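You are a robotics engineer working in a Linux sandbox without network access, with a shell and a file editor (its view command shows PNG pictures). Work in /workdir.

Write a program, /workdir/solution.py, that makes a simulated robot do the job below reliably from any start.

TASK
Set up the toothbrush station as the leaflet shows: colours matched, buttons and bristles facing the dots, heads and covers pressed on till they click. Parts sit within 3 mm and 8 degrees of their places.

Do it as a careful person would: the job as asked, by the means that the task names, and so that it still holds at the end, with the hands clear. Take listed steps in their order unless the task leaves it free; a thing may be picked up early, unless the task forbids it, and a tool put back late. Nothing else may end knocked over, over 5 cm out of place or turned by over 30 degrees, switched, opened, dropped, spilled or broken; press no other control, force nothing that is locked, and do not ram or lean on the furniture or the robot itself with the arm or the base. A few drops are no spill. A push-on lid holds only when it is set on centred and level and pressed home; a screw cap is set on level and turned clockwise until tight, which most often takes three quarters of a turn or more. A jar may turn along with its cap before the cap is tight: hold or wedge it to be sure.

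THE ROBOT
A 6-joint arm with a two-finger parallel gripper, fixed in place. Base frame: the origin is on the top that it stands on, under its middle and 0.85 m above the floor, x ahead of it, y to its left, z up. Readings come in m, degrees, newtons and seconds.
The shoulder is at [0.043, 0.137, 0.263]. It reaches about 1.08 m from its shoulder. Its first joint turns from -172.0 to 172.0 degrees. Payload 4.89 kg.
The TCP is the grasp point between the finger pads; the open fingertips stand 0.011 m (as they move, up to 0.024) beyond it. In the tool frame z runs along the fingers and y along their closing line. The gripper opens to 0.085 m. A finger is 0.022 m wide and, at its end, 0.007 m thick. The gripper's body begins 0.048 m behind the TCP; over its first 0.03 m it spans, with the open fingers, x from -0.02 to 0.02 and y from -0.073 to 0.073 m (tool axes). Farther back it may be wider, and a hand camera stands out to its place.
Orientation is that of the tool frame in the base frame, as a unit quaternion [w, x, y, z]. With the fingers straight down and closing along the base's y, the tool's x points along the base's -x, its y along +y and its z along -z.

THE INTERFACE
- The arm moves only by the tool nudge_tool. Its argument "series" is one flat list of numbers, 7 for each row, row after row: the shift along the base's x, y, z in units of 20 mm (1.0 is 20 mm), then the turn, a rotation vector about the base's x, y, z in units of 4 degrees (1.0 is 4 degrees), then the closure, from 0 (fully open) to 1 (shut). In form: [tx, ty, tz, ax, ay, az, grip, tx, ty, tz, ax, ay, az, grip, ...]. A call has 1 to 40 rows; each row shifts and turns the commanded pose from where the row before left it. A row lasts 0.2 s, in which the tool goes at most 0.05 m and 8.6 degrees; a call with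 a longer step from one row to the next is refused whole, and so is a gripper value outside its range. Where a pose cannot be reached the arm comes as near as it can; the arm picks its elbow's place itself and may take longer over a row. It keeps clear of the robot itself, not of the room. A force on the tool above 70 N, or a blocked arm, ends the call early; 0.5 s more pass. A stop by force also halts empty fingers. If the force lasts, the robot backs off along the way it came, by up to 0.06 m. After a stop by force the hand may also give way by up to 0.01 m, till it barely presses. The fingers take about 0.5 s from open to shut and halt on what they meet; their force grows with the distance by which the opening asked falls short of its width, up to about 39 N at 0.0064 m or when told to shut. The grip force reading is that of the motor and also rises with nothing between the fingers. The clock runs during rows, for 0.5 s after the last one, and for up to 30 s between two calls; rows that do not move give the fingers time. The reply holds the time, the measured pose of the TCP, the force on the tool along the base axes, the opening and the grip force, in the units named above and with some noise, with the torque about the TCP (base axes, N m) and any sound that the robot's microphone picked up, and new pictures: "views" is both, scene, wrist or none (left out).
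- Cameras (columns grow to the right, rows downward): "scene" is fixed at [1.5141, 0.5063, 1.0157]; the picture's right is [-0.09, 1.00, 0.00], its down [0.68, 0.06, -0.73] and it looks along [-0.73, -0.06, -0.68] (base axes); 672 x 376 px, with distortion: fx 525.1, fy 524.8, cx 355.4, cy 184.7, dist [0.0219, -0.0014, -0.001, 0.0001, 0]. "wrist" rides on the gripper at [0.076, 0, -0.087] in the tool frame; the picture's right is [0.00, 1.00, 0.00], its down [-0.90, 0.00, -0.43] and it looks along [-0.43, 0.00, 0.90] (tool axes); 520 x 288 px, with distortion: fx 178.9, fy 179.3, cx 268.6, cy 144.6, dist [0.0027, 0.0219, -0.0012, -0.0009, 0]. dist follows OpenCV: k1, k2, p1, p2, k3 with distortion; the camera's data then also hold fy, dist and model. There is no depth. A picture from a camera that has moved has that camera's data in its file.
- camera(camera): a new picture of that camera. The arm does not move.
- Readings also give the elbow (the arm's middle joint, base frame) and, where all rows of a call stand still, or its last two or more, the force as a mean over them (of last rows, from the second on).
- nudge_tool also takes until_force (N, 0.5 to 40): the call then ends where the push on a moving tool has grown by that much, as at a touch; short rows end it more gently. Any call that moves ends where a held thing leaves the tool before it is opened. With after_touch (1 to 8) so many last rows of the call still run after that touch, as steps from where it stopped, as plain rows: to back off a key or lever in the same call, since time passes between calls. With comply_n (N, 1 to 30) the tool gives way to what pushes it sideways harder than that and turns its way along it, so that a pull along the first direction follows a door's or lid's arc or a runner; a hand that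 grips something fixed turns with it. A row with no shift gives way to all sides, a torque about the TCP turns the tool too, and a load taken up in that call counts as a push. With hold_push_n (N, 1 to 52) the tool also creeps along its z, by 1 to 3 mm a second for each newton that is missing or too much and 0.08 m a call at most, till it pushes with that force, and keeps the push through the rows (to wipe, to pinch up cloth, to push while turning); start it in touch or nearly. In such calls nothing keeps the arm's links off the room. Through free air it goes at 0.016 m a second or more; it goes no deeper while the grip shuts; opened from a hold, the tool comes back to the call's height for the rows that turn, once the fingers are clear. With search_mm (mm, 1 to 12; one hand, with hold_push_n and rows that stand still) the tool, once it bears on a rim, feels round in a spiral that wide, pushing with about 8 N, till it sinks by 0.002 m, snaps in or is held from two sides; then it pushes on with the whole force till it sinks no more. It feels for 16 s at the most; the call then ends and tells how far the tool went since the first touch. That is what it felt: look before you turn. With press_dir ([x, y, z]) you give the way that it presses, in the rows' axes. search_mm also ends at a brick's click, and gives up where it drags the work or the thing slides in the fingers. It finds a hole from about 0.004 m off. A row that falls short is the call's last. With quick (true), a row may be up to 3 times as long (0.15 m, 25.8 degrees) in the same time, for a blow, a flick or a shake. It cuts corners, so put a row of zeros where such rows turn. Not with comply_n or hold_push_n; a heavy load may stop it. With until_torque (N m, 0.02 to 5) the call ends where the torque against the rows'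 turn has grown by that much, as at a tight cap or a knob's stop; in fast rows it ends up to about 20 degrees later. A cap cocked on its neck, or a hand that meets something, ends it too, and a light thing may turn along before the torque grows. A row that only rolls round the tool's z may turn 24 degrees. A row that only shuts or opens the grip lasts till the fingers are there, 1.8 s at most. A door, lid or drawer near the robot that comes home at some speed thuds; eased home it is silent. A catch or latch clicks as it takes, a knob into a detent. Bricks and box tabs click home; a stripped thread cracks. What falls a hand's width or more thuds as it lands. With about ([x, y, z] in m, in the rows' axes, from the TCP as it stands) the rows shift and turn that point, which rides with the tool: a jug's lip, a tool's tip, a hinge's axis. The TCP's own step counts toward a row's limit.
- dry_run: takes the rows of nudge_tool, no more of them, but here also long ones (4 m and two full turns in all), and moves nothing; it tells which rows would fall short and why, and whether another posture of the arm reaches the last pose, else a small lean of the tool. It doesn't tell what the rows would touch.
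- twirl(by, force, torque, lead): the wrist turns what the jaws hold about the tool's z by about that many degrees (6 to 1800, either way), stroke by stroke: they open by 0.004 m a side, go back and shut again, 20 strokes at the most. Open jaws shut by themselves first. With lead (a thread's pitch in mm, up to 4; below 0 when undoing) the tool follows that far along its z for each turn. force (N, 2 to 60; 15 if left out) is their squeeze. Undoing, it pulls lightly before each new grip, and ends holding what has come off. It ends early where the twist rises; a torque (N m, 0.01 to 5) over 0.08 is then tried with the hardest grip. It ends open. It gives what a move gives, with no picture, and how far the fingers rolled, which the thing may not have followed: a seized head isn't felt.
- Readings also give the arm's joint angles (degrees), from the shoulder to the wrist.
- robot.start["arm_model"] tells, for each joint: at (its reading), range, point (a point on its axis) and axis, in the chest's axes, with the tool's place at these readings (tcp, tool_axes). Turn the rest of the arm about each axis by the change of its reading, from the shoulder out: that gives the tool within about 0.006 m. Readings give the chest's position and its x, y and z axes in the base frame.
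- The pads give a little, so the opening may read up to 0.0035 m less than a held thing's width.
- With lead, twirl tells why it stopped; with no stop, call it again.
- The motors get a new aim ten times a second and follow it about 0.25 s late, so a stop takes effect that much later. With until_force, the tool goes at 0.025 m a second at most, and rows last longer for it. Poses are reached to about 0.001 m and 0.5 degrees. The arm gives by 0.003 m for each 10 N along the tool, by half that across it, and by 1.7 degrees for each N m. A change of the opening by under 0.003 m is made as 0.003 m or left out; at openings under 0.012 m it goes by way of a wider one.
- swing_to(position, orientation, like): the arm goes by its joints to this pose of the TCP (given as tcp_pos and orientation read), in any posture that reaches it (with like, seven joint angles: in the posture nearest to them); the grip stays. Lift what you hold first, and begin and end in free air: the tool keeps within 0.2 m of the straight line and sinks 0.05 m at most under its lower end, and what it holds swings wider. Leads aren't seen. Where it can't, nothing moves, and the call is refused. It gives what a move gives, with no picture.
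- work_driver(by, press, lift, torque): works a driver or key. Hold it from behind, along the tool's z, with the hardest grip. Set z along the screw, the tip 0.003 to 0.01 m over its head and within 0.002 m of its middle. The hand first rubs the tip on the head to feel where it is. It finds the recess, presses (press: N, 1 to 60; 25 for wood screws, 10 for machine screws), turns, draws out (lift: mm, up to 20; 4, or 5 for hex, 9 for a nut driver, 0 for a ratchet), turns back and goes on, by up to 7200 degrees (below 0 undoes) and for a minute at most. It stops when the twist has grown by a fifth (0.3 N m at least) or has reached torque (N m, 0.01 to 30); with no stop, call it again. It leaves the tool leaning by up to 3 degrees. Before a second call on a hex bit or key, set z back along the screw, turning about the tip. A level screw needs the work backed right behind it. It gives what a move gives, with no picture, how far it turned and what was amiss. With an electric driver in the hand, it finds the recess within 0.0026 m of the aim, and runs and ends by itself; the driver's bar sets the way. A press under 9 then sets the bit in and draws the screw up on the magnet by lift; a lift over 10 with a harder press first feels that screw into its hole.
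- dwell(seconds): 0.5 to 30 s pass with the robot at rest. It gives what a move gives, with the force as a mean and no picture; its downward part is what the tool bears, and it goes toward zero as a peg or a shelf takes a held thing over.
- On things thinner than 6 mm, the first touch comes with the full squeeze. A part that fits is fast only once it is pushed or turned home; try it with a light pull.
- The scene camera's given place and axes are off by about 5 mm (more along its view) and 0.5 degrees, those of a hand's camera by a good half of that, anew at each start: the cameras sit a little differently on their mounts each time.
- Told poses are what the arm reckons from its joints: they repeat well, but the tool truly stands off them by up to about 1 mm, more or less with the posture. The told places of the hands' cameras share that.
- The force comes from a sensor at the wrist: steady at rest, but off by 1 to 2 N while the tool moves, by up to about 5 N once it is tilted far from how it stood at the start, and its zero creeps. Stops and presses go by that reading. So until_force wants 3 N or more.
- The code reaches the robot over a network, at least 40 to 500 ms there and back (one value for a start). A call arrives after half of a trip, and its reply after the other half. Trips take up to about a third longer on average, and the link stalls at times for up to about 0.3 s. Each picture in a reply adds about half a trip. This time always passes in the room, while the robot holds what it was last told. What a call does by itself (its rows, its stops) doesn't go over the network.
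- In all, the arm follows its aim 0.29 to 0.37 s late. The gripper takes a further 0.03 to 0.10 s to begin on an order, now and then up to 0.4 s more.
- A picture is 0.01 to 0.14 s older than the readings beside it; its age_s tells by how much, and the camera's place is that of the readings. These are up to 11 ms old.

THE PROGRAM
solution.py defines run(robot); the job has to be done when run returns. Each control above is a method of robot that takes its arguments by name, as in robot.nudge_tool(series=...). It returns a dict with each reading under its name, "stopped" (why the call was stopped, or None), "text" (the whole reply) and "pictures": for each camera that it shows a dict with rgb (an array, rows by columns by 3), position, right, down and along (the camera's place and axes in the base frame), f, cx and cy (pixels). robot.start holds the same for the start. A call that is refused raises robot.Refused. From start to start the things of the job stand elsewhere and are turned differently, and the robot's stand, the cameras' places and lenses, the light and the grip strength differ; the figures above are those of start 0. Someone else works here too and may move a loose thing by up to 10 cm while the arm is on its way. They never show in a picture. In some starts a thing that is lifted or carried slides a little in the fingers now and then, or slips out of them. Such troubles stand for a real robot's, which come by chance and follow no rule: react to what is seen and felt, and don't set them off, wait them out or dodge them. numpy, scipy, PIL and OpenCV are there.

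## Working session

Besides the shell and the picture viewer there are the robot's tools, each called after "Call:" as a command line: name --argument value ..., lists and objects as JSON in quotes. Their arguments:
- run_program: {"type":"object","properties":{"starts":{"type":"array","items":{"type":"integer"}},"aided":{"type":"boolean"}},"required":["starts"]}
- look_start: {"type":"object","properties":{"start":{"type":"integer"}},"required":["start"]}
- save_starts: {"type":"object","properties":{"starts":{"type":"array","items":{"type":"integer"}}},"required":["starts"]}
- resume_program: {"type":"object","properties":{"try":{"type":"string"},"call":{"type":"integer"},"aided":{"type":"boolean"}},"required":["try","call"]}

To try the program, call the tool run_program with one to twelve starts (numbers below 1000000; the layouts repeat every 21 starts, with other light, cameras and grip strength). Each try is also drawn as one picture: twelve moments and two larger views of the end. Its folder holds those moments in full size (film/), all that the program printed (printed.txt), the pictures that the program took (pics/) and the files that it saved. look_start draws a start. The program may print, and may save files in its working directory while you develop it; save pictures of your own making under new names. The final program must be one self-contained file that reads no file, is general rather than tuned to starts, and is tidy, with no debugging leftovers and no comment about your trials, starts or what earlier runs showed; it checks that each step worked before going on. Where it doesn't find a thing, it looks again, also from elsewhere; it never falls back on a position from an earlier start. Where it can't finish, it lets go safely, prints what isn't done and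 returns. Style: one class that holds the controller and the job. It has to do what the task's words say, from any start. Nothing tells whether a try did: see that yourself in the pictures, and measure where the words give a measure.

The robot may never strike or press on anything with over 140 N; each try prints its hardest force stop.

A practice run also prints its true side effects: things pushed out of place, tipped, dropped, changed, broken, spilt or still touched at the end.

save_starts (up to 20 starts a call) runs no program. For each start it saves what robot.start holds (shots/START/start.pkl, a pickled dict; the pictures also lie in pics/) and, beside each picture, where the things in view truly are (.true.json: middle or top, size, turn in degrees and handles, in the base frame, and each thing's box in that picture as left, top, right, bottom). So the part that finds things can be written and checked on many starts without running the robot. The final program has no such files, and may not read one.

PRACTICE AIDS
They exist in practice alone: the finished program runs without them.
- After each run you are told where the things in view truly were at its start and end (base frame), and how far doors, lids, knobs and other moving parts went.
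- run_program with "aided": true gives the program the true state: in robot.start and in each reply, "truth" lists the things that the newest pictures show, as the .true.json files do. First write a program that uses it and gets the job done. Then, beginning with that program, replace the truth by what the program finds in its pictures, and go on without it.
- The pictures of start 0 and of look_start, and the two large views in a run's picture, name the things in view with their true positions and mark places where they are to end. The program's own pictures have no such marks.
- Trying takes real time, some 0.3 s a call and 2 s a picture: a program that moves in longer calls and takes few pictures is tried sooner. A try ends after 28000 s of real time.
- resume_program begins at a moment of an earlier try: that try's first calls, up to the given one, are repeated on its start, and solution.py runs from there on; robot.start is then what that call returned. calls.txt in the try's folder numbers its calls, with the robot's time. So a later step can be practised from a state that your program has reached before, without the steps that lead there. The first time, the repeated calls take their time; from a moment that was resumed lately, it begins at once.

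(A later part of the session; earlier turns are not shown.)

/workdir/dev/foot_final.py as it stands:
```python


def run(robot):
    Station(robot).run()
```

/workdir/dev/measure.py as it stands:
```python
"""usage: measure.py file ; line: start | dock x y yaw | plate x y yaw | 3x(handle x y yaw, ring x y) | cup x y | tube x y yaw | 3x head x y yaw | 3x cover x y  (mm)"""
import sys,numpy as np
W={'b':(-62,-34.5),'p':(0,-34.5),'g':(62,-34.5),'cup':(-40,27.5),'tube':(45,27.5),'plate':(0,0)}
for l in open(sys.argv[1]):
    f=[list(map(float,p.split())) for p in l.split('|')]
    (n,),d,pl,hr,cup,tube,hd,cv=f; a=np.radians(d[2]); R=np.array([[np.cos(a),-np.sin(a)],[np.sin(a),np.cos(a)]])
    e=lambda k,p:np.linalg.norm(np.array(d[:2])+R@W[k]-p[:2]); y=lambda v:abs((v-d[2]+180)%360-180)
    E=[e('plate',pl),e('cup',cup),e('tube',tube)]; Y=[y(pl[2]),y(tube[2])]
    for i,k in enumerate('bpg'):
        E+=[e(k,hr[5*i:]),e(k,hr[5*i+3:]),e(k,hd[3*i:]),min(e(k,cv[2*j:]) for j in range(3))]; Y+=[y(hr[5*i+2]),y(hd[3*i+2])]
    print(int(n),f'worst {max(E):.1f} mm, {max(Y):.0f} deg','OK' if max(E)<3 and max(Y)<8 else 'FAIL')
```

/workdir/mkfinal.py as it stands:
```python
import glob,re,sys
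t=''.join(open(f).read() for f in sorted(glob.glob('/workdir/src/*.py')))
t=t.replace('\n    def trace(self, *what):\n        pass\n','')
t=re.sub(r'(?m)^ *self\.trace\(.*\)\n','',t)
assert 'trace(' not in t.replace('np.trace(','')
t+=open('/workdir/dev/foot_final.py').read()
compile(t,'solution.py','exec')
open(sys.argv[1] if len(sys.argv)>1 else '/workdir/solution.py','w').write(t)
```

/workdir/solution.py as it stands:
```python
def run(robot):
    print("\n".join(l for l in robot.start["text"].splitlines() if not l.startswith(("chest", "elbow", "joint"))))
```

Call:
resume_program --try "035_start197" --call 367

```text
start 197: the program ran to its end; ended at 940 s after 0 calls; force stops 0; side effects: ts head blue is still touched; picture: runs/041_start197/film.png
truly, at the start (base frame, m): toothbrush dock middle [0.707, -0.05, 0.024], turned -89.0 degrees; bamboo deck plate middle [0.946, -0.069, 0.021], turned 1.0 degrees; blue toothbrush handle middle [0.401, 0.014, 0.076], turned -4.0 degrees; blue name ring middle [0.462, -0.111, 0.01], turned -4.0 degrees; pink toothbrush handle middle [0.471, 0.009, 0.076], turned -4.0 degrees; pink name ring middle [0.323, -0.101, 0.01], turned -4.0 degrees; green toothbrush handle middle [0.331, 0.019, 0.076], turned -4.0 degrees; green name ring middle [0.392, -0.106, 0.01], turned -4.0 degrees; white rinsing cup middle [1.104, 0.006, 0.049], turned 176.0 degrees; toothpaste tube with the red cap middle [1.096, -0.084, 0.068], turned 1.0 degrees; blue brush head middle [0.327, -0.041, 0.038], turned -4.0 degrees; clear head cover middle [0.871, 0.04, 0.03], turned 1.0 degrees; pink brush head middle [0.397, -0.046, 0.038], turned -4.0 degrees; clear head cover middle [1.034, 0.094, 0.013], turned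 -179.0 degrees; green brush head middle [0.467, -0.051, 0.038], turned -4.0 degrees; clear head cover middle [0.971, 0.041, 0.03], turned 1.0 degrees
truly, at the end (base frame, m): toothbrush dock middle [0.707, -0.05, 0.024], turned -89.0 degrees; bamboo deck plate middle [0.707, -0.05, 0.037], turned -89.0 degrees; blue toothbrush handle middle [0.672, 0.012, 0.083], turned -87.0 degrees; blue name ring middle [0.673, 0.012, 0.13], turned -3.0 degrees; pink toothbrush handle middle [0.672, -0.05, 0.084], turned -89.0 degrees; pink name ring middle [0.672, -0.05, 0.13], turned 24.0 degrees; green toothbrush handle middle [0.674, -0.112, 0.084], turned -84.0 degrees; green name ring middle [0.676, -0.112, 0.134], turned 75.0 degrees; white rinsing cup middle [0.734, -0.01, 0.057], turned -154.0 degrees; toothpaste tube with the red cap middle [0.736, -0.094, 0.076], turned -90.0 degrees; blue brush head middle [0.672, 0.012, 0.166], turned -92.0 degrees; clear head cover middle [0.876, 0.008, 0.03], turned 0.0 degrees; pink brush head middle [0.397, -0.046, 0.038], turned -4.0 degrees; clear head cover middle [0.913, 0.001, 0.03], turned -95.0 degrees; green brush head middle [0.467, -0.051, 0.038], turned -4.0 degrees; clear head cover middle [0.972, 0.041, 0.03], turned 1.0 degrees
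time_s: 939.4
tcp_pos: [0.678, 0.0102, 0.1724]
orientation: [-0.137, 0.148, 0.979, 0.019]
ft_force: [-4.0, -1.1, 41.0]
mean force: [-2.97, -1.42, 27.96]
ft_torque: [0.18, 0.48, -0.04]
finger_gap: 0.0132
finger_force: 35.6
heard: snap
```

Call:
resume_program --try "035_start197" --call 429

```text
start 197: the program ran to its end; ended at 1092 s after 0 calls; force stops 0; side effects: ts head green is still touched; picture: runs/042_start197/film.png
truly, at the start (base frame, m): toothbrush dock middle [0.707, -0.05, 0.024], turned -89.0 degrees; bamboo deck plate middle [0.946, -0.069, 0.021], turned 1.0 degrees; blue toothbrush handle middle [0.401, 0.014, 0.076], turned -4.0 degrees; blue name ring middle [0.462, -0.111, 0.01], turned -4.0 degrees; pink toothbrush handle middle [0.471, 0.009, 0.076], turned -4.0 degrees; pink name ring middle [0.323, -0.101, 0.01], turned -4.0 degrees; green toothbrush handle middle [0.331, 0.019, 0.076], turned -4.0 degrees; green name ring middle [0.392, -0.106, 0.01], turned -4.0 degrees; white rinsing cup middle [1.104, 0.006, 0.049], turned 176.0 degrees; toothpaste tube with the red cap middle [1.096, -0.084, 0.068], turned 1.0 degrees; blue brush head middle [0.327, -0.041, 0.038], turned -4.0 degrees; clear head cover middle [0.871, 0.04, 0.03], turned 1.0 degrees; pink brush head middle [0.397, -0.046, 0.038], turned -4.0 degrees; clear head cover middle [1.034, 0.094, 0.013], turned -179.0 degrees; green brush head middle [0.467, -0.051, 0.038], turned -4.0 degrees; clear head cover middle [0.971, 0.041, 0.03], turned 1.0 degrees
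truly, at the end (base frame, m): toothbrush dock middle [0.707, -0.05, 0.024], turned -89.0 degrees; bamboo deck plate middle [0.707, -0.05, 0.037], turned -89.0 degrees; blue toothbrush handle middle [0.672, 0.012, 0.084], turned -88.0 degrees; blue name ring middle [0.672, 0.012, 0.13], turned -3.0 degrees; pink toothbrush handle middle [0.672, -0.051, 0.084], turned -88.0 degrees; pink name ring middle [0.672, -0.05, 0.13], turned 21.0 degrees; green toothbrush handle middle [0.674, -0.112, 0.084], turned -84.0 degrees; green name ring middle [0.675, -0.111, 0.134], turned 74.0 degrees; white rinsing cup middle [0.734, -0.01, 0.057], turned -154.0 degrees; toothpaste tube with the red cap middle [0.736, -0.094, 0.076], turned -90.0 degrees; blue brush head middle [0.671, 0.012, 0.166], turned -92.0 degrees; clear head cover middle [0.876, 0.008, 0.03], turned 0.0 degrees; pink brush head middle [0.672, -0.051, 0.166], turned -90.0 degrees; clear head cover middle [0.913, 0.001, 0.03], turned -95.0 degrees; green brush head middle [0.675, -0.111, 0.18], turned -89.0 degrees; clear head cover middle [0.972, 0.041, 0.03], turned 1.0 degrees
time_s: 1092.0
tcp_pos: [0.6752, -0.1082, 0.1929]
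orientation: [0.088, 0.7, 0.703, -0.093]
ft_force: [-0.1, -2.0, 0.3]
ft_torque: [0.2, -0.04, 0.01]
finger_gap: 0.0127
finger_force: 36.1
stopped in row 5: the force on the tool changed by as much as was asked; the commanded pose now lies on the row's line, as far along as the tool got
```

```bash
cd /workdir; python mkfinal.py; cmp solution.py tmp/final_v4.py && echo "final restored"
```

```text
final restored
```

Call:
run_program --starts '[210,211,215,217,219,221,224,226,228,230]'

```text
start 210: the program ran to its end; ended at 1182 s after 507 calls; force stops 0; side effects: none; picture: runs/043_start210/film.png
truly, at the start (base frame, m): toothbrush dock middle [0.495, 0.452, 0.024], turned 54.0 degrees; bamboo deck plate middle [0.721, 0.605, 0.021], turned 45.0 degrees; blue toothbrush handle middle [0.255, 0.282, 0.076], turned 49.0 degrees; blue name ring middle [0.391, 0.256, 0.01], turned 49.0 degrees; pink toothbrush handle middle [0.301, 0.335, 0.076], turned 49.0 degrees; pink name ring middle [0.299, 0.15, 0.01], turned 49.0 degrees; green toothbrush handle middle [0.209, 0.229, 0.076], turned 49.0 degrees; green name ring middle [0.345, 0.203, 0.01], turned 49.0 degrees; white rinsing cup middle [0.766, 0.768, 0.049], turned 45.0 degrees; toothpaste tube with the red cap middle [0.839, 0.699, 0.068], turned 45.0 degrees; blue brush head middle [0.254, 0.189, 0.038], turned 49.0 degrees; clear head cover middle [0.592, 0.631, 0.03], turned 45.0 degrees; pink brush head middle [0.3, 0.242, 0.038], turned 49.0 degrees; clear head cover middle [0.627, 0.667, 0.03], turned 45.0 degrees; green brush head middle [0.346, 0.295, 0.038], turned 49.0 degrees; clear head cover middle [0.663, 0.702, 0.03], turned 45.0 degrees
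truly, at the end (base frame, m): toothbrush dock middle [0.495, 0.452, 0.024], turned 54.0 degrees; bamboo deck plate middle [0.495, 0.452, 0.037], turned 54.0 degrees; blue toothbrush handle middle [0.486, 0.381, 0.084], turned 55.0 degrees; blue name ring middle [0.486, 0.381, 0.13], turned 67.0 degrees; pink toothbrush handle middle [0.523, 0.431, 0.084], turned 56.0 degrees; pink name ring middle [0.523, 0.43, 0.13], turned 48.0 degrees; green toothbrush handle middle [0.559, 0.481, 0.084], turned 54.0 degrees; green name ring middle [0.559, 0.481, 0.13], turned 67.0 degrees; white rinsing cup middle [0.449, 0.435, 0.057], turned 79.0 degrees; toothpaste tube with the red cap middle [0.499, 0.504, 0.076], turned 55.0 degrees; blue brush head middle [0.487, 0.38, 0.166], turned 55.0 degrees; clear head cover middle [0.486, 0.381, 0.182], turned 44.0 degrees; pink brush head middle [0.523, 0.43, 0.166], turned 55.0 degrees; clear head cover middle [0.523, 0.431, 0.182], turned 39.0 degrees; green brush head middle [0.56, 0.481, 0.166], turned 53.0 degrees; clear head cover middle [0.559, 0.481, 0.182], turned 48.0 degrees
The toothbrush station is set up.

start 211: the program ran to its end; ended at 1663 s after 705 calls; force stops 0; side effects: none; picture: runs/043_start211/film.png
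truly, at the start (base frame, m): toothbrush dock middle [0.68, -0.054, 0.024], turned 97.0 degrees; bamboo deck plate middle [0.926, -0.075, 0.021], turned 2.0 degrees; blue toothbrush handle middle [0.421, 0.03, 0.076], turned 0.0 degrees; blue name ring middle [0.492, -0.09, 0.01], turned 0.0 degrees; pink toothbrush handle middle [0.491, 0.03, 0.076], turned 0.0 degrees; pink name ring middle [0.352, -0.091, 0.01], turned 0.0 degrees; green toothbrush handle middle [0.351, 0.029, 0.076], turned 0.0 degrees; green name ring middle [0.422, -0.09, 0.01], turned 0.0 degrees; white rinsing cup middle [1.004, 0.038, 0.049], turned -174.0 degrees; toothpaste tube with the red cap middle [1.087, -0.029, 0.068], turned -127.0 degrees; blue brush head middle [0.352, -0.031, 0.038], turned 0.0 degrees; clear head cover middle [0.848, 0.032, 0.03], turned 2.0 degrees; pink brush head middle [0.422, -0.031, 0.038], turned 0.0 degrees; clear head cover middle [0.898, 0.034, 0.03], turned 2.0 degrees; green brush head middle [0.492, -0.03, 0.038], turned 0.0 degrees; clear head cover middle [0.948, 0.036, 0.03], turned 2.0 degrees
truly, at the end (base frame, m): toothbrush dock middle [0.68, -0.054, 0.024], turned 97.0 degrees; bamboo deck plate middle [0.68, -0.054, 0.037], turned 97.0 degrees; blue toothbrush handle middle [0.721, -0.112, 0.084], turned 96.0 degrees; blue name ring middle [0.721, -0.112, 0.13], turned 21.0 degrees; pink toothbrush handle middle [0.715, -0.05, 0.084], turned 95.0 degrees; pink name ring middle [0.715, -0.05, 0.13], turned 16.0 degrees; green toothbrush handle middle [0.708, 0.012, 0.084], turned 96.0 degrees; green name ring middle [0.708, 0.011, 0.13], turned 17.0 degrees; white rinsing cup middle [0.659, -0.097, 0.057], turned 178.0 degrees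; toothpaste tube with the red cap middle [0.648, -0.012, 0.076], turned 100.0 degrees; blue brush head middle [0.722, -0.112, 0.166], turned 97.0 degrees; clear head cover middle [0.708, 0.012, 0.182], turned 4.0 degrees; pink brush head middle [0.715, -0.05, 0.166], turned 94.0 degrees; clear head cover middle [0.721, -0.112, 0.182], turned -8.0 degrees; green brush head middle [0.708, 0.012, 0.166], turned 95.0 degrees; clear head cover middle [0.715, -0.05, 0.182], turned -1.0 degrees
Setback: the arm was stopped on its way: the hand met something
The toothbrush station is set up.

start 215: the program ran to its end; ended at 1251 s after 550 calls; force stops 0; side effects: none; picture: runs/043_start215/film.png
truly, at the start (base frame, m): toothbrush dock middle [0.457, -0.538, 0.024], turned -55.0 degrees; bamboo deck plate middle [0.623, -0.703, 0.021], turned -45.0 degrees; blue toothbrush handle middle [0.317, -0.285, 0.076], turned -42.0 degrees; blue name ring middle [0.29, -0.421, 0.01], turned -42.0 degrees; pink toothbrush handle middle [0.37, -0.331, 0.076], turned -42.0 degrees; pink name ring middle [0.185, -0.328, 0.01], turned -42.0 degrees; green toothbrush handle middle [0.265, -0.238, 0.076], turned -42.0 degrees; green name ring middle [0.238, -0.375, 0.01], turned -42.0 degrees; white rinsing cup middle [0.786, -0.748, 0.049], turned -45.0 degrees; toothpaste tube with the red cap middle [0.718, -0.821, 0.068], turned -45.0 degrees; blue brush head middle [0.225, -0.283, 0.038], turned -42.0 degrees; clear head cover middle [0.649, -0.574, 0.03], turned -45.0 degrees; pink brush head middle [0.277, -0.33, 0.038], turned -42.0 degrees; clear head cover middle [0.744, -0.694, 0.019], turned -122.0 degrees; green brush head middle [0.33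, -0.376, 0.038], turned -42.0 degrees; clear head cover middle [0.708, -0.624, 0.019], turned 126.0 degrees
truly, at the end (base frame, m): toothbrush dock middle [0.457, -0.538, 0.024], turned -55.0 degrees; bamboo deck plate middle [0.457, -0.539, 0.037], turned -55.0 degrees; blue toothbrush handle middle [0.392, -0.507, 0.084], turned -55.0 degrees; blue name ring middle [0.393, -0.507, 0.13], turned -21.0 degrees; pink toothbrush handle middle [0.428, -0.558, 0.084], turned -54.0 degrees; pink name ring middle [0.429, -0.558, 0.13], turned -23.0 degrees; green toothbrush handle middle [0.464, -0.608, 0.084], turned -55.0 degrees; green name ring middle [0.464, -0.608, 0.13], turned -25.0 degrees; white rinsing cup middle [0.457, -0.49, 0.057], turned -7.0 degrees; toothpaste tube with the red cap middle [0.505, -0.56, 0.076], turned -54.0 degrees; blue brush head middle [0.392, -0.507, 0.166], turned -55.0 degrees; clear head cover middle [0.392, -0.507, 0.182], turned -66.0 degrees; pink brush head middle [0.428, -0.559, 0.166], turned -55.0 degrees; clear head cover middle [0.428, -0.558, 0.182], turned 153.0 degrees; green brush head middle [0.464, -0.609, 0.166], turned -56.0 degrees; clear head cover middle [0.464, -0.608, 0.182], turned -72.0 degrees
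The toothbrush station is set up.

start 217: the program ran to its end; ended at 1398 s after 581 calls; force stops 0; side effects: none; picture: runs/043_start217/film.png
truly, at the start (base frame, m): toothbrush dock middle [0.444, -0.438, 0.024], turned 133.0 degrees; bamboo deck plate middle [0.634, -0.647, 0.021], turned -45.0 degrees; blue toothbrush handle middle [0.319, -0.218, 0.076], turned -42.0 degrees; blue name ring middle [0.289, -0.354, 0.01], turned -42.0 degrees; pink toothbrush handle middle [0.37, -0.265, 0.076], turned -42.0 degrees; pink name ring middle [0.186, -0.26, 0.01], turned -42.0 degrees; green toothbrush handle middle [0.267, -0.171, 0.076], turned -42.0 degrees; green name ring middle [0.238, -0.307, 0.01], turned -42.0 degrees; white rinsing cup middle [0.797, -0.691, 0.049], turned -45.0 degrees; toothpaste tube with the red cap middle [0.728, -0.764, 0.068], turned -45.0 degrees; blue brush head middle [0.226, -0.216, 0.038], turned -42.0 degrees; clear head cover middle [0.659, -0.518, 0.03], turned -45.0 degrees; pink brush head middle [0.278, -0.263, 0.038], turned -42.0 degrees; clear head cover middle [0.751, -0.634, 0.019], turned -127.0 degrees; green brush head middle [0.33, -0.31, 0.038], turned -42.0 degrees; clear head cover middle [0.73, -0.588, 0.03], turned -45.0 degrees
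truly, at the end (base frame, m): toothbrush dock middle [0.408, -0.488, 0.024], turned 132.0 degrees; bamboo deck plate middle [0.408, -0.488, 0.037], turned 132.0 degrees; blue toothbrush handle middle [0.475, -0.511, 0.084], turned 130.0 degrees; blue name ring middle [0.475, -0.511, 0.13], turned -32.0 degrees; pink toothbrush handle middle [0.434, -0.464, 0.084], turned 128.0 degrees; pink name ring middle [0.434, -0.464, 0.13], turned -37.0 degrees; green toothbrush handle middle [0.392, -0.419, 0.084], turned 131.0 degrees; green name ring middle [0.392, -0.419, 0.13], turned -92.0 degrees; white rinsing cup middle [0.416, -0.536, 0.057], turned -51.0 degrees; toothpaste tube with the red cap middle [0.358, -0.472, 0.076], turned 133.0 degrees; blue brush head middle [0.475, -0.511, 0.166], turned 131.0 degrees; clear head cover middle [0.392, -0.419, 0.182], turned -61.0 degrees; pink brush head middle [0.434, -0.464, 0.166], turned 129.0 degrees; clear head cover middle [0.434, -0.465, 0.182], turned -134.0 degrees; green brush head middle [0.392, -0.419, 0.166], turned 131.0 degrees; clear head cover middle [0.475, -0.511, 0.182], turned -48.0 degrees
The toothbrush station is set up.

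start 219: the program ran to its end; ended at 1110 s after 507 calls; force stops 0; side effects: none; picture: runs/043_start219/film.png
truly, at the start (base frame, m): toothbrush dock middle [0.679, -0.046, 0.024], turned -11.0 degrees; bamboo deck plate middle [0.957, -0.07, 0.021], turned 0.0 degrees; blue toothbrush handle middle [0.421, 0.028, 0.076], turned -2.0 degrees; blue name ring middle [0.488, -0.094, 0.01], turned -2.0 degrees; pink toothbrush handle middle [0.491, 0.026, 0.076], turned -2.0 degrees; pink name ring middle [0.348, -0.09, 0.01], turned -2.0 degrees; green toothbrush handle middle [0.351, 0.03, 0.076], turned -2.0 degrees; green name ring middle [0.418, -0.092, 0.01], turned -2.0 degrees; white rinsing cup middle [1.108, 0.039, 0.049], turned -84.0 degrees; toothpaste tube with the red cap middle [1.107, -0.028, 0.068], turned -169.0 degrees; blue brush head middle [0.349, -0.03, 0.038], turned -2.0 degrees; clear head cover middle [0.884, 0.04, 0.03], turned 0.0 degrees; pink brush head middle [0.419, -0.032, 0.038], turned -2.0 degrees; clear head cover middle [0.934, 0.04, 0.03], turned 0.0 degrees; green brush head middle [0.489, -0.034, 0.038], turned -2.0 degrees; clear head cover middle [0.984, 0.04, 0.03], turned 0.0 degrees
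truly, at the end (base frame, m): toothbrush dock middle [0.679, -0.046, 0.024], turned -11.0 degrees; bamboo deck plate middle [0.678, -0.046, 0.037], turned -11.0 degrees; blue toothbrush handle middle [0.61, -0.068, 0.084], turned -11.0 degrees; blue name ring middle [0.611, -0.068, 0.13], turned 13.0 degrees; pink toothbrush handle middle [0.672, -0.081, 0.084], turned -12.0 degrees; pink name ring middle [0.672, -0.081, 0.13], turned 9.0 degrees; green toothbrush handle middle [0.733, -0.093, 0.084], turned -13.0 degrees; green name ring middle [0.732, -0.093, 0.13], turned 12.0 degrees; white rinsing cup middle [0.644, -0.011, 0.057], turned -46.0 degrees; toothpaste tube with the red cap middle [0.728, -0.029, 0.076], turned -12.0 degrees; blue brush head middle [0.61, -0.069, 0.166], turned -12.0 degrees; clear head cover middle [0.672, -0.081, 0.182], turned 0.0 degrees; pink brush head middle [0.672, -0.081, 0.166], turned -11.0 degrees; clear head cover middle [0.733, -0.093, 0.182], turned -5.0 degrees; green brush head middle [0.733, -0.093, 0.166], turned -12.0 degrees; clear head cover middle [0.611, -0.068, 0.182], turned 0.0 degrees
The toothbrush station is set up.

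start 221: the program ran to its end; ended at 1525 s after 634 calls; force stops 0; side effects: none; picture: runs/043_start221/film.png
truly, at the start (base frame, m): toothbrush dock middle [0.681, -0.022, 0.024], turned 20.0 degrees; bamboo deck plate middle [0.958, -0.069, 0.021], turned 4.0 degrees; blue toothbrush handle middle [0.407, 0.016, 0.076], turned -3.0 degrees; blue name ring middle [0.47, -0.108, 0.01], turned -3.0 degrees; pink toothbrush handle middle [0.477, 0.012, 0.076], turned -3.0 degrees; pink name ring middle [0.33, -0.1, 0.01], turned -3.0 degrees; green toothbrush handle middle [0.337, 0.02, 0.076], turned -3.0 degrees; green name ring middle [0.4, -0.104, 0.01], turned -3.0 degrees; white rinsing cup middle [1.113, 0.049, 0.049], turned -5.0 degrees; toothpaste tube with the red cap middle [1.108, -0.076, 0.068], turned 4.0 degrees; blue brush head middle [0.334, -0.04, 0.038], turned -3.0 degrees; clear head cover middle [1.02, 0.029, 0.019], turned -169.0 degrees; pink brush head middle [0.404, -0.044, 0.038], turned -3.0 degrees; clear head cover middle [0.888, 0.036, 0.018], turned 16.0 degrees; green brush head middle [0.473, -0.048, 0.038], turned -3.0 degrees; clear head cover middle [0.944, 0.041, 0.018], turned -88.0 degrees
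truly, at the end (base frame, m): toothbrush dock middle [0.681, -0.022, 0.024], turned 20.0 degrees; bamboo deck plate middle [0.681, -0.023, 0.037], turned 20.0 degrees; blue toothbrush handle middle [0.635, -0.076, 0.084], turned 19.0 degrees; blue name ring middle [0.635, -0.076, 0.13], turned 10.0 degrees; pink toothbrush handle middle [0.693, -0.055, 0.084], turned 21.0 degrees; pink name ring middle [0.694, -0.055, 0.13], turned -5.0 degrees; green toothbrush handle middle [0.751, -0.034, 0.084], turned 19.0 degrees; green name ring middle [0.751, -0.034, 0.13], turned 11.0 degrees; white rinsing cup middle [0.635, -0.01, 0.057], turned 27.0 degrees; toothpaste tube with the red cap middle [0.715, 0.018, 0.076], turned 21.0 degrees; blue brush head middle [0.635, -0.077, 0.166], turned 20.0 degrees; clear head cover middle [0.635, -0.076, 0.182], turned -98.0 degrees; pink brush head middle [0.693, -0.056, 0.166], turned 22.0 degrees; clear head cover middle [0.693, -0.055, 0.182], turned 56.0 degrees; green brush head middle [0.752, -0.034, 0.166], turned 19.0 degrees; clear head cover middle [0.752, -0.034, 0.182], turned -41.0 degrees
The toothbrush station is set up.

start 224: the program ran to its end; ended at 1324 s after 581 calls; force stops 0; side effects: none; picture: runs/043_start224/film.png
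truly, at the start (base frame, m): toothbrush dock middle [0.733, -0.057, 0.024], turned -103.0 degrees; bamboo deck plate middle [0.938, -0.057, 0.021], turned 0.0 degrees; blue toothbrush handle middle [0.408, 0.022, 0.076], turned 6.0 degrees; blue name ring middle [0.491, -0.09, 0.01], turned 6.0 degrees; pink toothbrush handle middle [0.477, 0.029, 0.076], turned 6.0 degrees; pink name ring middle [0.352, -0.106, 0.01], turned 6.0 degrees; green toothbrush handle middle [0.338, 0.014, 0.076], turned 6.0 degrees; green name ring middle [0.421, -0.098, 0.01], turned 6.0 degrees; white rinsing cup middle [1.085, 0.027, 0.049], turned 0.0 degrees; toothpaste tube with the red cap middle [1.088, -0.073, 0.068], turned 0.0 degrees; blue brush head middle [0.345, -0.046, 0.038], turned 6.0 degrees; clear head cover middle [0.995, 0.215, 0.013], turned -43.0 degrees; pink brush head middle [0.415, -0.038, 0.038], turned 6.0 degrees; clear head cover middle [0.915, 0.053, 0.03], turned 0.0 degrees; green brush head middle [0.484, -0.031, 0.038], turned 6.0 degrees; clear head cover middle [0.965, 0.053, 0.03], turned 0.0 degrees
truly, at the end (base frame, m): toothbrush dock middle [0.733, -0.057, 0.024], turned -103.0 degrees; bamboo deck plate middle [0.734, -0.057, 0.037], turned -103.0 degrees; blue toothbrush handle middle [0.715, 0.012, 0.084], turned -102.0 degrees; blue name ring middle [0.715, 0.012, 0.13], turned 1.0 degrees; pink toothbrush handle middle [0.699, -0.049, 0.084], turned -103.0 degrees; pink name ring middle [0.699, -0.049, 0.13], turned 9.0 degrees; green toothbrush handle middle [0.685, -0.11, 0.084], turned -104.0 degrees; green name ring middle [0.686, -0.11, 0.13], turned 21.0 degrees; white rinsing cup middle [0.77, -0.025, 0.057], turned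 26.0 degrees; toothpaste tube with the red cap middle [0.749, -0.106, 0.076], turned -100.0 degrees; blue brush head middle [0.714, 0.012, 0.166], turned -103.0 degrees; clear head cover middle [0.685, -0.109, 0.182], turned -85.0 degrees; pink brush head middle [0.699, -0.049, 0.166], turned -104.0 degrees; clear head cover middle [0.699, -0.049, 0.182], turned -6.0 degrees; green brush head middle [0.685, -0.109, 0.166], turned -104.0 degrees; clear head cover middle [0.715, 0.012, 0.182], turned -6.0 degrees
The toothbrush station is set up.

start 226: the program ran to its end; ended at 1333 s after 544 calls; force stops 0; side effects: none; picture: runs/043_start226/film.png
truly, at the start (base frame, m): toothbrush dock middle [0.639, -0.053, 0.024], turned 105.0 degrees; bamboo deck plate middle [0.955, -0.063, 0.021], turned 1.0 degrees; blue toothbrush handle middle [0.418, 0.02, 0.076], turned 2.0 degrees; blue name ring middle [0.492, -0.097, 0.01], turned 2.0 degrees; pink toothbrush handle middle [0.488, 0.023, 0.076], turned 2.0 degrees; pink name ring middle [0.352, -0.102, 0.01], turned 2.0 degrees; green toothbrush handle middle [0.348, 0.018, 0.076], turned 2.0 degrees; green name ring middle [0.422, -0.099, 0.01], turned 2.0 degrees; white rinsing cup middle [1.116, 0.022, 0.049], turned -58.0 degrees; toothpaste tube with the red cap middle [1.106, -0.076, 0.068], turned 1.0 degrees; blue brush head middle [0.35, -0.042, 0.038], turned 2.0 degrees; clear head cover middle [0.88, 0.045, 0.03], turned 1.0 degrees; pink brush head middle [0.42, -0.04, 0.038], turned 2.0 degrees; clear head cover middle [0.93, 0.046, 0.03], turned 1.0 degrees; green brush head middle [0.49, -0.037, 0.038], turned 2.0 degrees; clear head cover middle [0.98, 0.047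, 0.03], turned 1.0 degrees
truly, at the end (base frame, m): toothbrush dock middle [0.639, -0.053, 0.024], turned 105.0 degrees; bamboo deck plate middle [0.639, -0.054, 0.037], turned 106.0 degrees; blue toothbrush handle middle [0.688, -0.104, 0.084], turned 105.0 degrees; blue name ring middle [0.688, -0.104, 0.13], turned 19.0 degrees; pink toothbrush handle middle [0.672, -0.045, 0.084], turned 104.0 degrees; pink name ring middle [0.671, -0.045, 0.13], turned 12.0 degrees; green toothbrush handle middle [0.655, 0.016, 0.084], turned 107.0 degrees; green name ring middle [0.655, 0.016, 0.13], turned 32.0 degrees; white rinsing cup middle [0.623, -0.1, 0.057], turned -49.0 degrees; toothpaste tube with the red cap middle [0.6, -0.018, 0.076], turned 107.0 degrees; blue brush head middle [0.689, -0.104, 0.166], turned 106.0 degrees; clear head cover middle [0.672, -0.045, 0.182], turned -7.0 degrees; pink brush head middle [0.672, -0.045, 0.166], turned 105.0 degrees; clear head cover middle [0.655, 0.016, 0.182], turned -2.0 degrees; green brush head middle [0.655, 0.016, 0.166], turned 107.0 degrees; clear head cover middle [0.688, -0.104, 0.182], turned -5.0 degrees
The toothbrush station is set up.

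start 228: the program ran to its end; ended at 1326 s after 564 calls; force stops 0; side effects: none; picture: runs/043_start228/film.png
truly, at the start (base frame, m): toothbrush dock middle [0.687, -0.041, 0.024], turned -156.0 degrees; bamboo deck plate middle [0.948, -0.068, 0.021], turned 2.0 degrees; blue toothbrush handle middle [0.422, 0.018, 0.076], turned -1.0 degrees; blue name ring middle [0.49, -0.104, 0.01], turned -1.0 degrees; pink toothbrush handle middle [0.492, 0.016, 0.076], turned -1.0 degrees; pink name ring middle [0.35, -0.101, 0.01], turned -1.0 degrees; green toothbrush handle middle [0.352, 0.019, 0.076], turned -1.0 degrees; green name ring middle [0.42, -0.102, 0.01], turned -1.0 degrees; white rinsing cup middle [1.107, 0.011, 0.049], turned -30.0 degrees; toothpaste tube with the red cap middle [1.099, -0.078, 0.068], turned 2.0 degrees; blue brush head middle [0.351, -0.042, 0.038], turned -1.0 degrees; clear head cover middle [0.871, 0.039, 0.03], turned 2.0 degrees; pink brush head middle [0.421, -0.043, 0.038], turned -1.0 degrees; clear head cover middle [0.921, 0.041, 0.03], turned 2.0 degrees; green brush head middle [0.491, -0.044, 0.038], turned -1.0 degrees; clear head cover middle [0.986, 0.048, 0.019], turned -107.0 degrees
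truly, at the end (base frame, m): toothbrush dock middle [0.687, -0.041, 0.024], turned -156.0 degrees; bamboo deck plate middle [0.688, -0.041, 0.037], turned -157.0 degrees; blue toothbrush handle middle [0.73, 0.015, 0.084], turned -156.0 degrees; blue name ring middle [0.73, 0.015, 0.13], turned 20.0 degrees; pink toothbrush handle middle [0.674, -0.009, 0.084], turned -154.0 degrees; pink name ring middle [0.674, -0.009, 0.13], turned 47.0 degrees; green toothbrush handle middle [0.616, -0.034, 0.084], turned -157.0 degrees; green name ring middle [0.616, -0.034, 0.13], turned 18.0 degrees; white rinsing cup middle [0.735, -0.05, 0.057], turned -10.0 degrees; toothpaste tube with the red cap middle [0.658, -0.085, 0.076], turned -157.0 degrees; blue brush head middle [0.73, 0.015, 0.166], turned -156.0 degrees; clear head cover middle [0.674, -0.009, 0.182], turned 10.0 degrees; pink brush head middle [0.674, -0.009, 0.166], turned -157.0 degrees; clear head cover middle [0.73, 0.015, 0.182], turned -32.0 degrees; green brush head middle [0.616, -0.034, 0.166], turned -158.0 degrees; clear head cover middle [0.616, -0.035, 0.182], turned -139.0 degrees
The toothbrush station is set up.

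start 230: the program ran to its end; ended at 1227 s after 506 calls; force stops 0; side effects: none; picture: runs/043_start230/film.png
truly, at the start (base frame, m): toothbrush dock middle [0.64, -0.035, 0.024], turned 77.0 degrees; bamboo deck plate middle [0.941, -0.071, 0.021], turned 2.0 degrees; blue toothbrush handle middle [0.407, 0.027, 0.076], turned 2.0 degrees; blue name ring middle [0.481, -0.09, 0.01], turned 2.0 degrees; pink toothbrush handle middle [0.477, 0.029, 0.076], turned 2.0 degrees; pink name ring middle [0.341, -0.095, 0.01], turned 2.0 degrees; green toothbrush handle middle [0.337, 0.025, 0.076], turned 2.0 degrees; green name ring middle [0.411, -0.093, 0.01], turned 2.0 degrees; white rinsing cup middle [1.085, 0.017, 0.049], turned 2.0 degrees; toothpaste tube with the red cap middle [1.091, -0.083, 0.068], turned 2.0 degrees; blue brush head middle [0.339, -0.036, 0.038], turned 2.0 degrees; clear head cover middle [0.865, 0.036, 0.03], turned 2.0 degrees; pink brush head middle [0.409, -0.033, 0.038], turned 2.0 degrees; clear head cover middle [0.915, 0.037, 0.03], turned 2.0 degrees; green brush head middle [0.479, -0.031, 0.038], turned 2.0 degrees; clear head cover middle [0.965, 0.039, 0.03], turned 2.0 degrees
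truly, at the end (base frame, m): toothbrush dock middle [0.64, -0.035, 0.024], turned 76.0 degrees; bamboo deck plate middle [0.64, -0.036, 0.037], turned 76.0 degrees; blue toothbrush handle middle [0.658, -0.104, 0.084], turned 77.0 degrees; blue name ring middle [0.658, -0.104, 0.13], turned -9.0 degrees; pink toothbrush handle middle [0.673, -0.044, 0.084], turned 77.0 degrees; pink name ring middle [0.673, -0.043, 0.13], turned -1.0 degrees; green toothbrush handle middle [0.688, 0.017, 0.084], turned 77.0 degrees; green name ring middle [0.688, 0.017, 0.13], turned 2.0 degrees; white rinsing cup middle [0.603, -0.068, 0.057], turned 20.0 degrees; toothpaste tube with the red cap middle [0.624, 0.014, 0.076], turned 77.0 degrees; blue brush head middle [0.659, -0.104, 0.166], turned 77.0 degrees; clear head cover middle [0.688, 0.017, 0.182], turned -8.0 degrees; pink brush head middle [0.674, -0.044, 0.166], turned 77.0 degrees; clear head cover middle [0.673, -0.044, 0.182], turned -10.0 degrees; green brush head middle [0.688, 0.017, 0.166], turned 76.0 degrees; clear head cover middle [0.659, -0.104, 0.182], turned -12.0 degrees
The toothbrush station is set up.
```

```bash
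cd /workdir; cat > tmp/r43.txt <<'EOF'
210|495 452 54|495 452 54|486 381 55 486 381 523 431 56 523 430 559 481 54 559 481|449 435|499 504 55|487 380 55 523 430 55 560 481 53|486 381 523 431 559 481
211|680 -54 97|680 -54 97|721 -112 96 721 -112 715 -50 95 715 -50 708 12 96 708 11|659 -97|648 -12 100|722 -112 97 715 -50 94 708 12 95|708 12 721 -112 715 -50
215|457 -538 -55|457 -539 -55|392 -507 -55 393 -507 428 -558 -54 429 -558 464 -608 -55 464 -608|457 -490|505 -560 -54|392 -507 -55 428 -559 -55 464 -609 -56|392 -507 428 -558 464 -608
217|408 -488 132|408 -488 132|475 -511 130 475 -511 434 -464 128 434 -464 392 -419 131 392 -419|416 -536|358 -472 133|475 -511 131 434 -464 129 392 -419 131|392 -419 434 -465 475 -511
219|679 -46 -11|678 -46 -11|610 -68 -11 611 -68 672 -81 -12 672 -81 733 -93 -13 732 -93|644 -11|728 -29 -12|610 -69 -12 672 -81 -11 733 -93 -12|672 -81 733 -93 611 -68
221|681 -22 20|681 -23 20|635 -76 19 635 -76 693 -55 21 694 -55 751 -34 19 751 -34|635 -10|715 18 21|635 -77 20 693 -56 22 752 -34 19|635 -76 693 -55 752 -34
224|733 -57 -103|734 -57 -103|715 12 -102 715 12 699 -49 -103 699 -49 685 -110 -104 686 -110|770 -25|749 -106 -100|714 12 -103 699 -49 -104 685 -109 -104|685 -109 699 -49 715 12
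226|639 -53 105|639 -54 106|688 -104 105 688 -104 672 -45 104 671 -45 655 16 107 655 16|623 -100|600 -18 107|689 -104 106 672 -45 105 655 16 107|672 -45 655 16 688 -104
228|687 -41 -156|688 -41 -157|730 15 -156 730 15 674 -9 -154 674 -9 616 -34 -157 616 -34|735 -50|658 -85 -157|730 15 -156 674 -9 -157 616 -34 -158|674 -9 730 15 616 -35
230|640 -35 76|640 -36 76|658 -104 77 658 -104 673 -44 77 673 -43 688 17 77 688 17|603 -68|624 14 77|659 -104 77 674 -44 77 688 17 76|688 17 673 -44 659 -104
EOF
python dev/measure.py tmp/r43.txt; cmp solution.py tmp/final_v4.py && echo "solution is final"
for s in 211 217; do echo == $s; awk '{ if (NR>1) printf "%s:%s:%.1f ", $1, substr($4,1,1), $2-p; p=$2}' runs/043_start$s/calls.txt | fold -w 220 | head -12; echo; done
```

```text
210 worst 1.7 mm, 2 deg OK
211 worst 1.5 mm, 3 deg OK
215 worst 1.4 mm, 1 deg OK
217 worst 1.7 mm, 4 deg OK
219 worst 1.8 mm, 2 deg OK
221 worst 1.7 mm, 2 deg OK
224 worst 1.9 mm, 3 deg OK
226 worst 1.6 mm, 2 deg OK
228 worst 1.1 mm, 2 deg OK
230 worst 1.3 mm, 1 deg OK
solution is final
== 211
2:n:4.9 3:c:0.3 4:n:2.8 5:c:0.3 6:n:5.5 7:c:0.3 8:n:4.0 9:c:0.2 10:n:5.0 11:c:0.3 12:n:6.8 13:c:0.3 14:n:38.4 15:c:0.3 16:n:4.6 17:c:0.2 18:n:3.8 19:c:0.3 20:n:4.4 21:c:0.2 22:n:4.4 23:c:0.2 24:n:4.5 25:c:0.2 26:n:4.1 27
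:c:0.3 28:n:4.4 29:c:0.2 30:n:2.1 31:n:2.9 32:c:0.3 33:n:2.7 34:n:2.0 35:n:2.6 36:n:2.1 37:n:2.1 38:n:2.2 39:c:0.3 40:n:5.9 41:c:0.3 42:n:6.2 43:c:0.3 44:n:3.9 45:c:0.3 46:n:2.5 47:n:2.1 48:n:1.2 49:n:1.0 50:n:1.5 51:n:1
.4 52:n:1.1 53:n:1.5 54:n:1.4 55:n:1.0 56:n:1.5 57:n:1.4 58:n:1.0 59:n:1.5 60:n:1.3 61:n:1.1 62:n:1.5 63:n:1.4 64:n:1.0 65:n:1.5 66:n:1.3 67:n:1.1 68:n:1.4 69:n:1.4 70:n:1.0 71:n:1.5 72:n:1.4 73:n:1.1 74:n:1.4 75:n:1.4 7
6:n:1.1 77:n:1.5 78:n:1.3 79:n:1.1 80:n:1.5 81:n:1.3 82:n:1.1 83:n:1.5 84:n:1.4 85:n:1.0 86:n:1.5 87:n:1.5 88:n:1.1 89:n:1.5 90:n:1.1 91:n:2.7 92:n:3.9 93:c:0.3 94:n:6.6 95:c:0.3 96:n:5.1 97:c:0.3 98:n:2.4 99:n:2.2 100:n
:1.5 101:n:1.1 102:n:1.4 103:n:1.3 104:n:1.1 105:n:1.4 106:n:1.5 107:n:1.1 108:n:1.4 109:n:2.1 110:n:1.4 111:n:2.1 112:n:1.6 113:n:1.5 114:n:2.3 115:c:0.3 116:n:4.0 117:c:0.2 118:n:4.9 119:c:0.3 120:n:3.8 121:c:0.2 122:n
:2.1 123:n:3.7 124:c:0.3 125:n:2.8 126:n:2.0 127:n:2.9 128:n:1.5 129:n:2.0 130:n:2.3 131:c:0.2 132:n:6.6 133:c:0.3 134:n:2.5 135:n:2.7 136:n:1.6 137:n:2.0 138:n:1.7 139:n:1.4 140:n:2.3 141:c:0.3 142:n:3.8 143:c:0.3 144:n
:5.0 145:c:0.3 146:n:3.3 147:c:0.3 148:n:9.0 149:c:0.3 150:n:2.3 151:n:7.9 152:c:0.3 153:n:2.7 154:n:2.1 155:n:2.7 156:n:1.4 157:n:1.3 158:n:1.3 159:n:1.4 160:n:1.5 161:n:2.1 162:n:2.2 163:c:0.3 164:n:8.7 165:c:0.3 166:n
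:2.5 167:n:2.0 168:n:2.8 169:n:1.5 170:n:2.1 171:n:1.6 172:n:1.5 173:n:2.8 174:c:0.2 175:n:3.5 176:c:0.3 177:n:5.1 178:c:0.3 179:n:3.3 180:n:4.8 181:c:0.3 182:n:2.8 183:n:2.1 184:n:2.7 185:n:1.4 186:n:1.3 187:n:1.2 188:n
:1.5 189:n:1.3 190:n:2.0 191:n:2.2 192:c:0.3 193:n:2.4 194:c:0.3 195:n:2.5 196:n:2.1 197:n:2.8 198:n:1.5 199:n:2.1 200:n:1.6 201:n:1.7 202:n:3.7 203:c:0.4 204:n:3.4 205:c:0.3 206:n:4.7 207:c:0.3 208:n:5.5 209:c:0.2 210:n
:7.5 211:c:0.3 212:n:2.6 213:n:9.0 214:n:1.3 215:c:0.2 216:n:2.5 217:n:2.0 218:n:2.7 219:n:1.7 220:n:2.1 221:n:2.2 222:c:0.3 223:n:7.2 224:c:0.3 225:n:2.5 226:n:2.0 227:n:2.8 228:n:1.5 229:n:2.1 230:n:1.6 231:n:1.7 232:n
:5.1 233:c:0.3 234:n:3.4 235:c:0.3 236:n:5.8 237:c:0.3 238:n:7.3 239:c:0.2 240:n:2.4 241:n:6.4 242:c:0.3 243:n:2.4 244:n:2.1 245:n:2.6 246:n:1.5 247:n:2.1 248:n:2.3 249:c:0.3 250:n:8.1 251:n:2.3 252:n:2.9 253:n:2.2 254:n
:1.7 255:n:5.1 256:c:0.2 257:n:8.8 258:c:0.3 259:n:5.4 260:c:0.3 261:n:7.0 262:c:0.2 263:n:6.1 264:c:0.3 265:n:3.2 266:c:0.2 267:n:2.7 268:n:3.1 269:c:0.2 270:n:6.2 271:c:0.3 272:n:9.0 273:n:1.9 274:c:0.3 275:n:7.0 276:c

== 217
2:n:3.9 3:c:0.2 4:n:2.7 5:c:0.2 6:n:5.4 7:c:0.2 8:n:3.7 9:c:0.2 10:n:4.7 11:c:0.2 12:n:6.5 13:c:0.2 14:n:38.9 15:n:1.1 16:c:0.2 17:n:4.3 18:c:0.2 19:n:3.7 20:c:0.2 21:n:4.5 22:c:0.2 23:n:4.5 24:c:0.2 25:n:4.5 26:c:0.2 27
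:n:2.8 28:c:0.2 29:n:3.9 30:c:0.2 31:n:2.9 32:n:3.9 33:c:0.2 34:n:3.5 35:c:0.2 36:n:5.2 37:c:0.1 38:n:6.6 39:c:0.1 40:n:6.7 41:c:0.2 42:n:3.7 43:c:0.2 44:n:5.5 45:c:0.1 46:n:4.3 47:c:0.2 48:n:3.8 49:c:0.1 50:n:4.4 51:c:0
.1 52:n:4.4 53:c:0.2 54:n:4.5 55:c:0.2 56:n:4.2 57:c:0.2 58:n:4.4 59:c:0.2 60:n:2.1 61:n:7.3 62:c:0.1 63:n:2.6 64:n:2.1 65:n:2.7 66:n:2.1 67:n:2.1 68:n:2.2 69:c:0.2 70:n:5.9 71:c:0.1 72:n:5.0 73:c:0.1 74:n:3.9 75:c:0.2 7
6:n:2.4 77:n:2.1 78:n:1.9 79:n:1.5 80:n:2.1 81:n:1.6 82:n:1.5 83:n:2.1 84:c:0.1 85:n:4.0 86:c:0.2 87:n:6.1 88:c:0.2 89:n:4.2 90:c:0.2 91:n:2.0 92:n:2.9 93:c:0.1 94:n:2.5 95:n:2.1 96:n:2.8 97:n:1.5 98:n:2.0 99:n:2.3 100:c
:0.1 101:n:6.3 102:c:0.2 103:n:2.4 104:n:2.1 105:n:2.8 106:n:1.4 107:n:2.1 108:n:1.6 109:n:1.5 110:n:2.7 111:c:0.2 112:n:3.9 113:c:0.2 114:n:5.3 115:c:0.2 116:n:7.0 117:c:0.1 118:n:3.0 119:c:0.1 120:n:2.4 121:n:4.2 122:c
:0.2 123:n:2.5 124:n:2.1 125:n:2.6 126:n:1.5 127:n:1.3 128:n:1.2 129:n:1.5 130:n:2.1 131:n:2.1 132:n:2.2 133:c:0.2 134:n:9.6 135:n:1.5 136:c:0.1 137:n:2.5 138:n:2.7 139:n:1.5 140:n:2.0 141:n:1.7 142:n:1.7 143:n:5.4 144:c
:0.2 145:n:3.7 146:c:0.2 147:n:4.3 148:c:0.2 149:n:7.8 150:c:0.1 151:n:5.2 152:c:0.2 153:n:5.6 154:n:5.6 155:c:0.1 156:n:2.6 157:n:2.1 158:n:2.8 159:n:1.6 160:n:2.0 161:n:2.3 162:c:0.2 163:n:9.0 164:c:0.1 165:n:2.8 166:n
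:2.1 167:n:1.9 168:n:1.5 169:n:2.0 170:n:1.7 171:n:1.8 172:n:3.4 173:c:0.1 174:n:5.9 175:c:0.2 176:n:2.7 177:c:0.2 178:n:3.9 179:c:0.2 180:n:6.7 181:c:0.1 182:n:4.4 183:c:0.2 184:n:2.7 185:n:6.9 186:c:0.2 187:n:2.5 188:n
:2.0 189:n:2.9 190:n:1.5 191:n:2.0 192:n:2.3 193:c:0.2 194:n:7.7 195:c:0.2 196:n:2.4 197:n:2.1 198:n:2.7 199:n:1.5 200:n:2.1 201:n:1.6 202:n:1.7 203:n:5.3 204:c:0.2 205:n:3.7 206:c:0.1 207:n:8.5 208:c:0.2 209:n:6.6 210:c
:0.2 211:n:2.5 212:n:8.7 213:c:0.2 214:n:2.6 215:n:2.1 216:n:2.6 217:n:1.5 218:n:2.0 219:n:2.3 220:c:0.1 221:n:7.7 222:c:0.2 223:n:2.4 224:n:2.7 225:n:1.5 226:n:2.1 227:n:1.6 228:n:1.7 229:n:4.1 230:c:0.1 231:n:3.6 232:c
:0.1 233:n:8.2 234:c:0.2 235:n:4.9 236:c:0.2 237:n:2.3 238:n:4.7 239:c:0.2 240:n:2.6 241:n:2.1 242:n:2.8 243:n:1.5 244:n:2.1 245:n:2.3 246:c:0.2 247:n:8.2 248:c:0.2 249:n:2.4 250:n:2.1 251:n:1.8 252:n:1.1 253:n:1.4 254:n
:2.3 255:n:1.5 256:n:2.1 257:n:1.6 258:n:1.5 259:n:7.1 260:c:0.1 261:n:3.6 262:c:0.1 263:n:3.4 264:c:0.2 265:n:3.3 266:c:0.2 267:n:6.1 268:c:0.2 269:n:4.3 270:c:0.1 271:n:2.1 272:n:3.7 273:c:0.1 274:n:2.6 275:n:2.1 276:n
```

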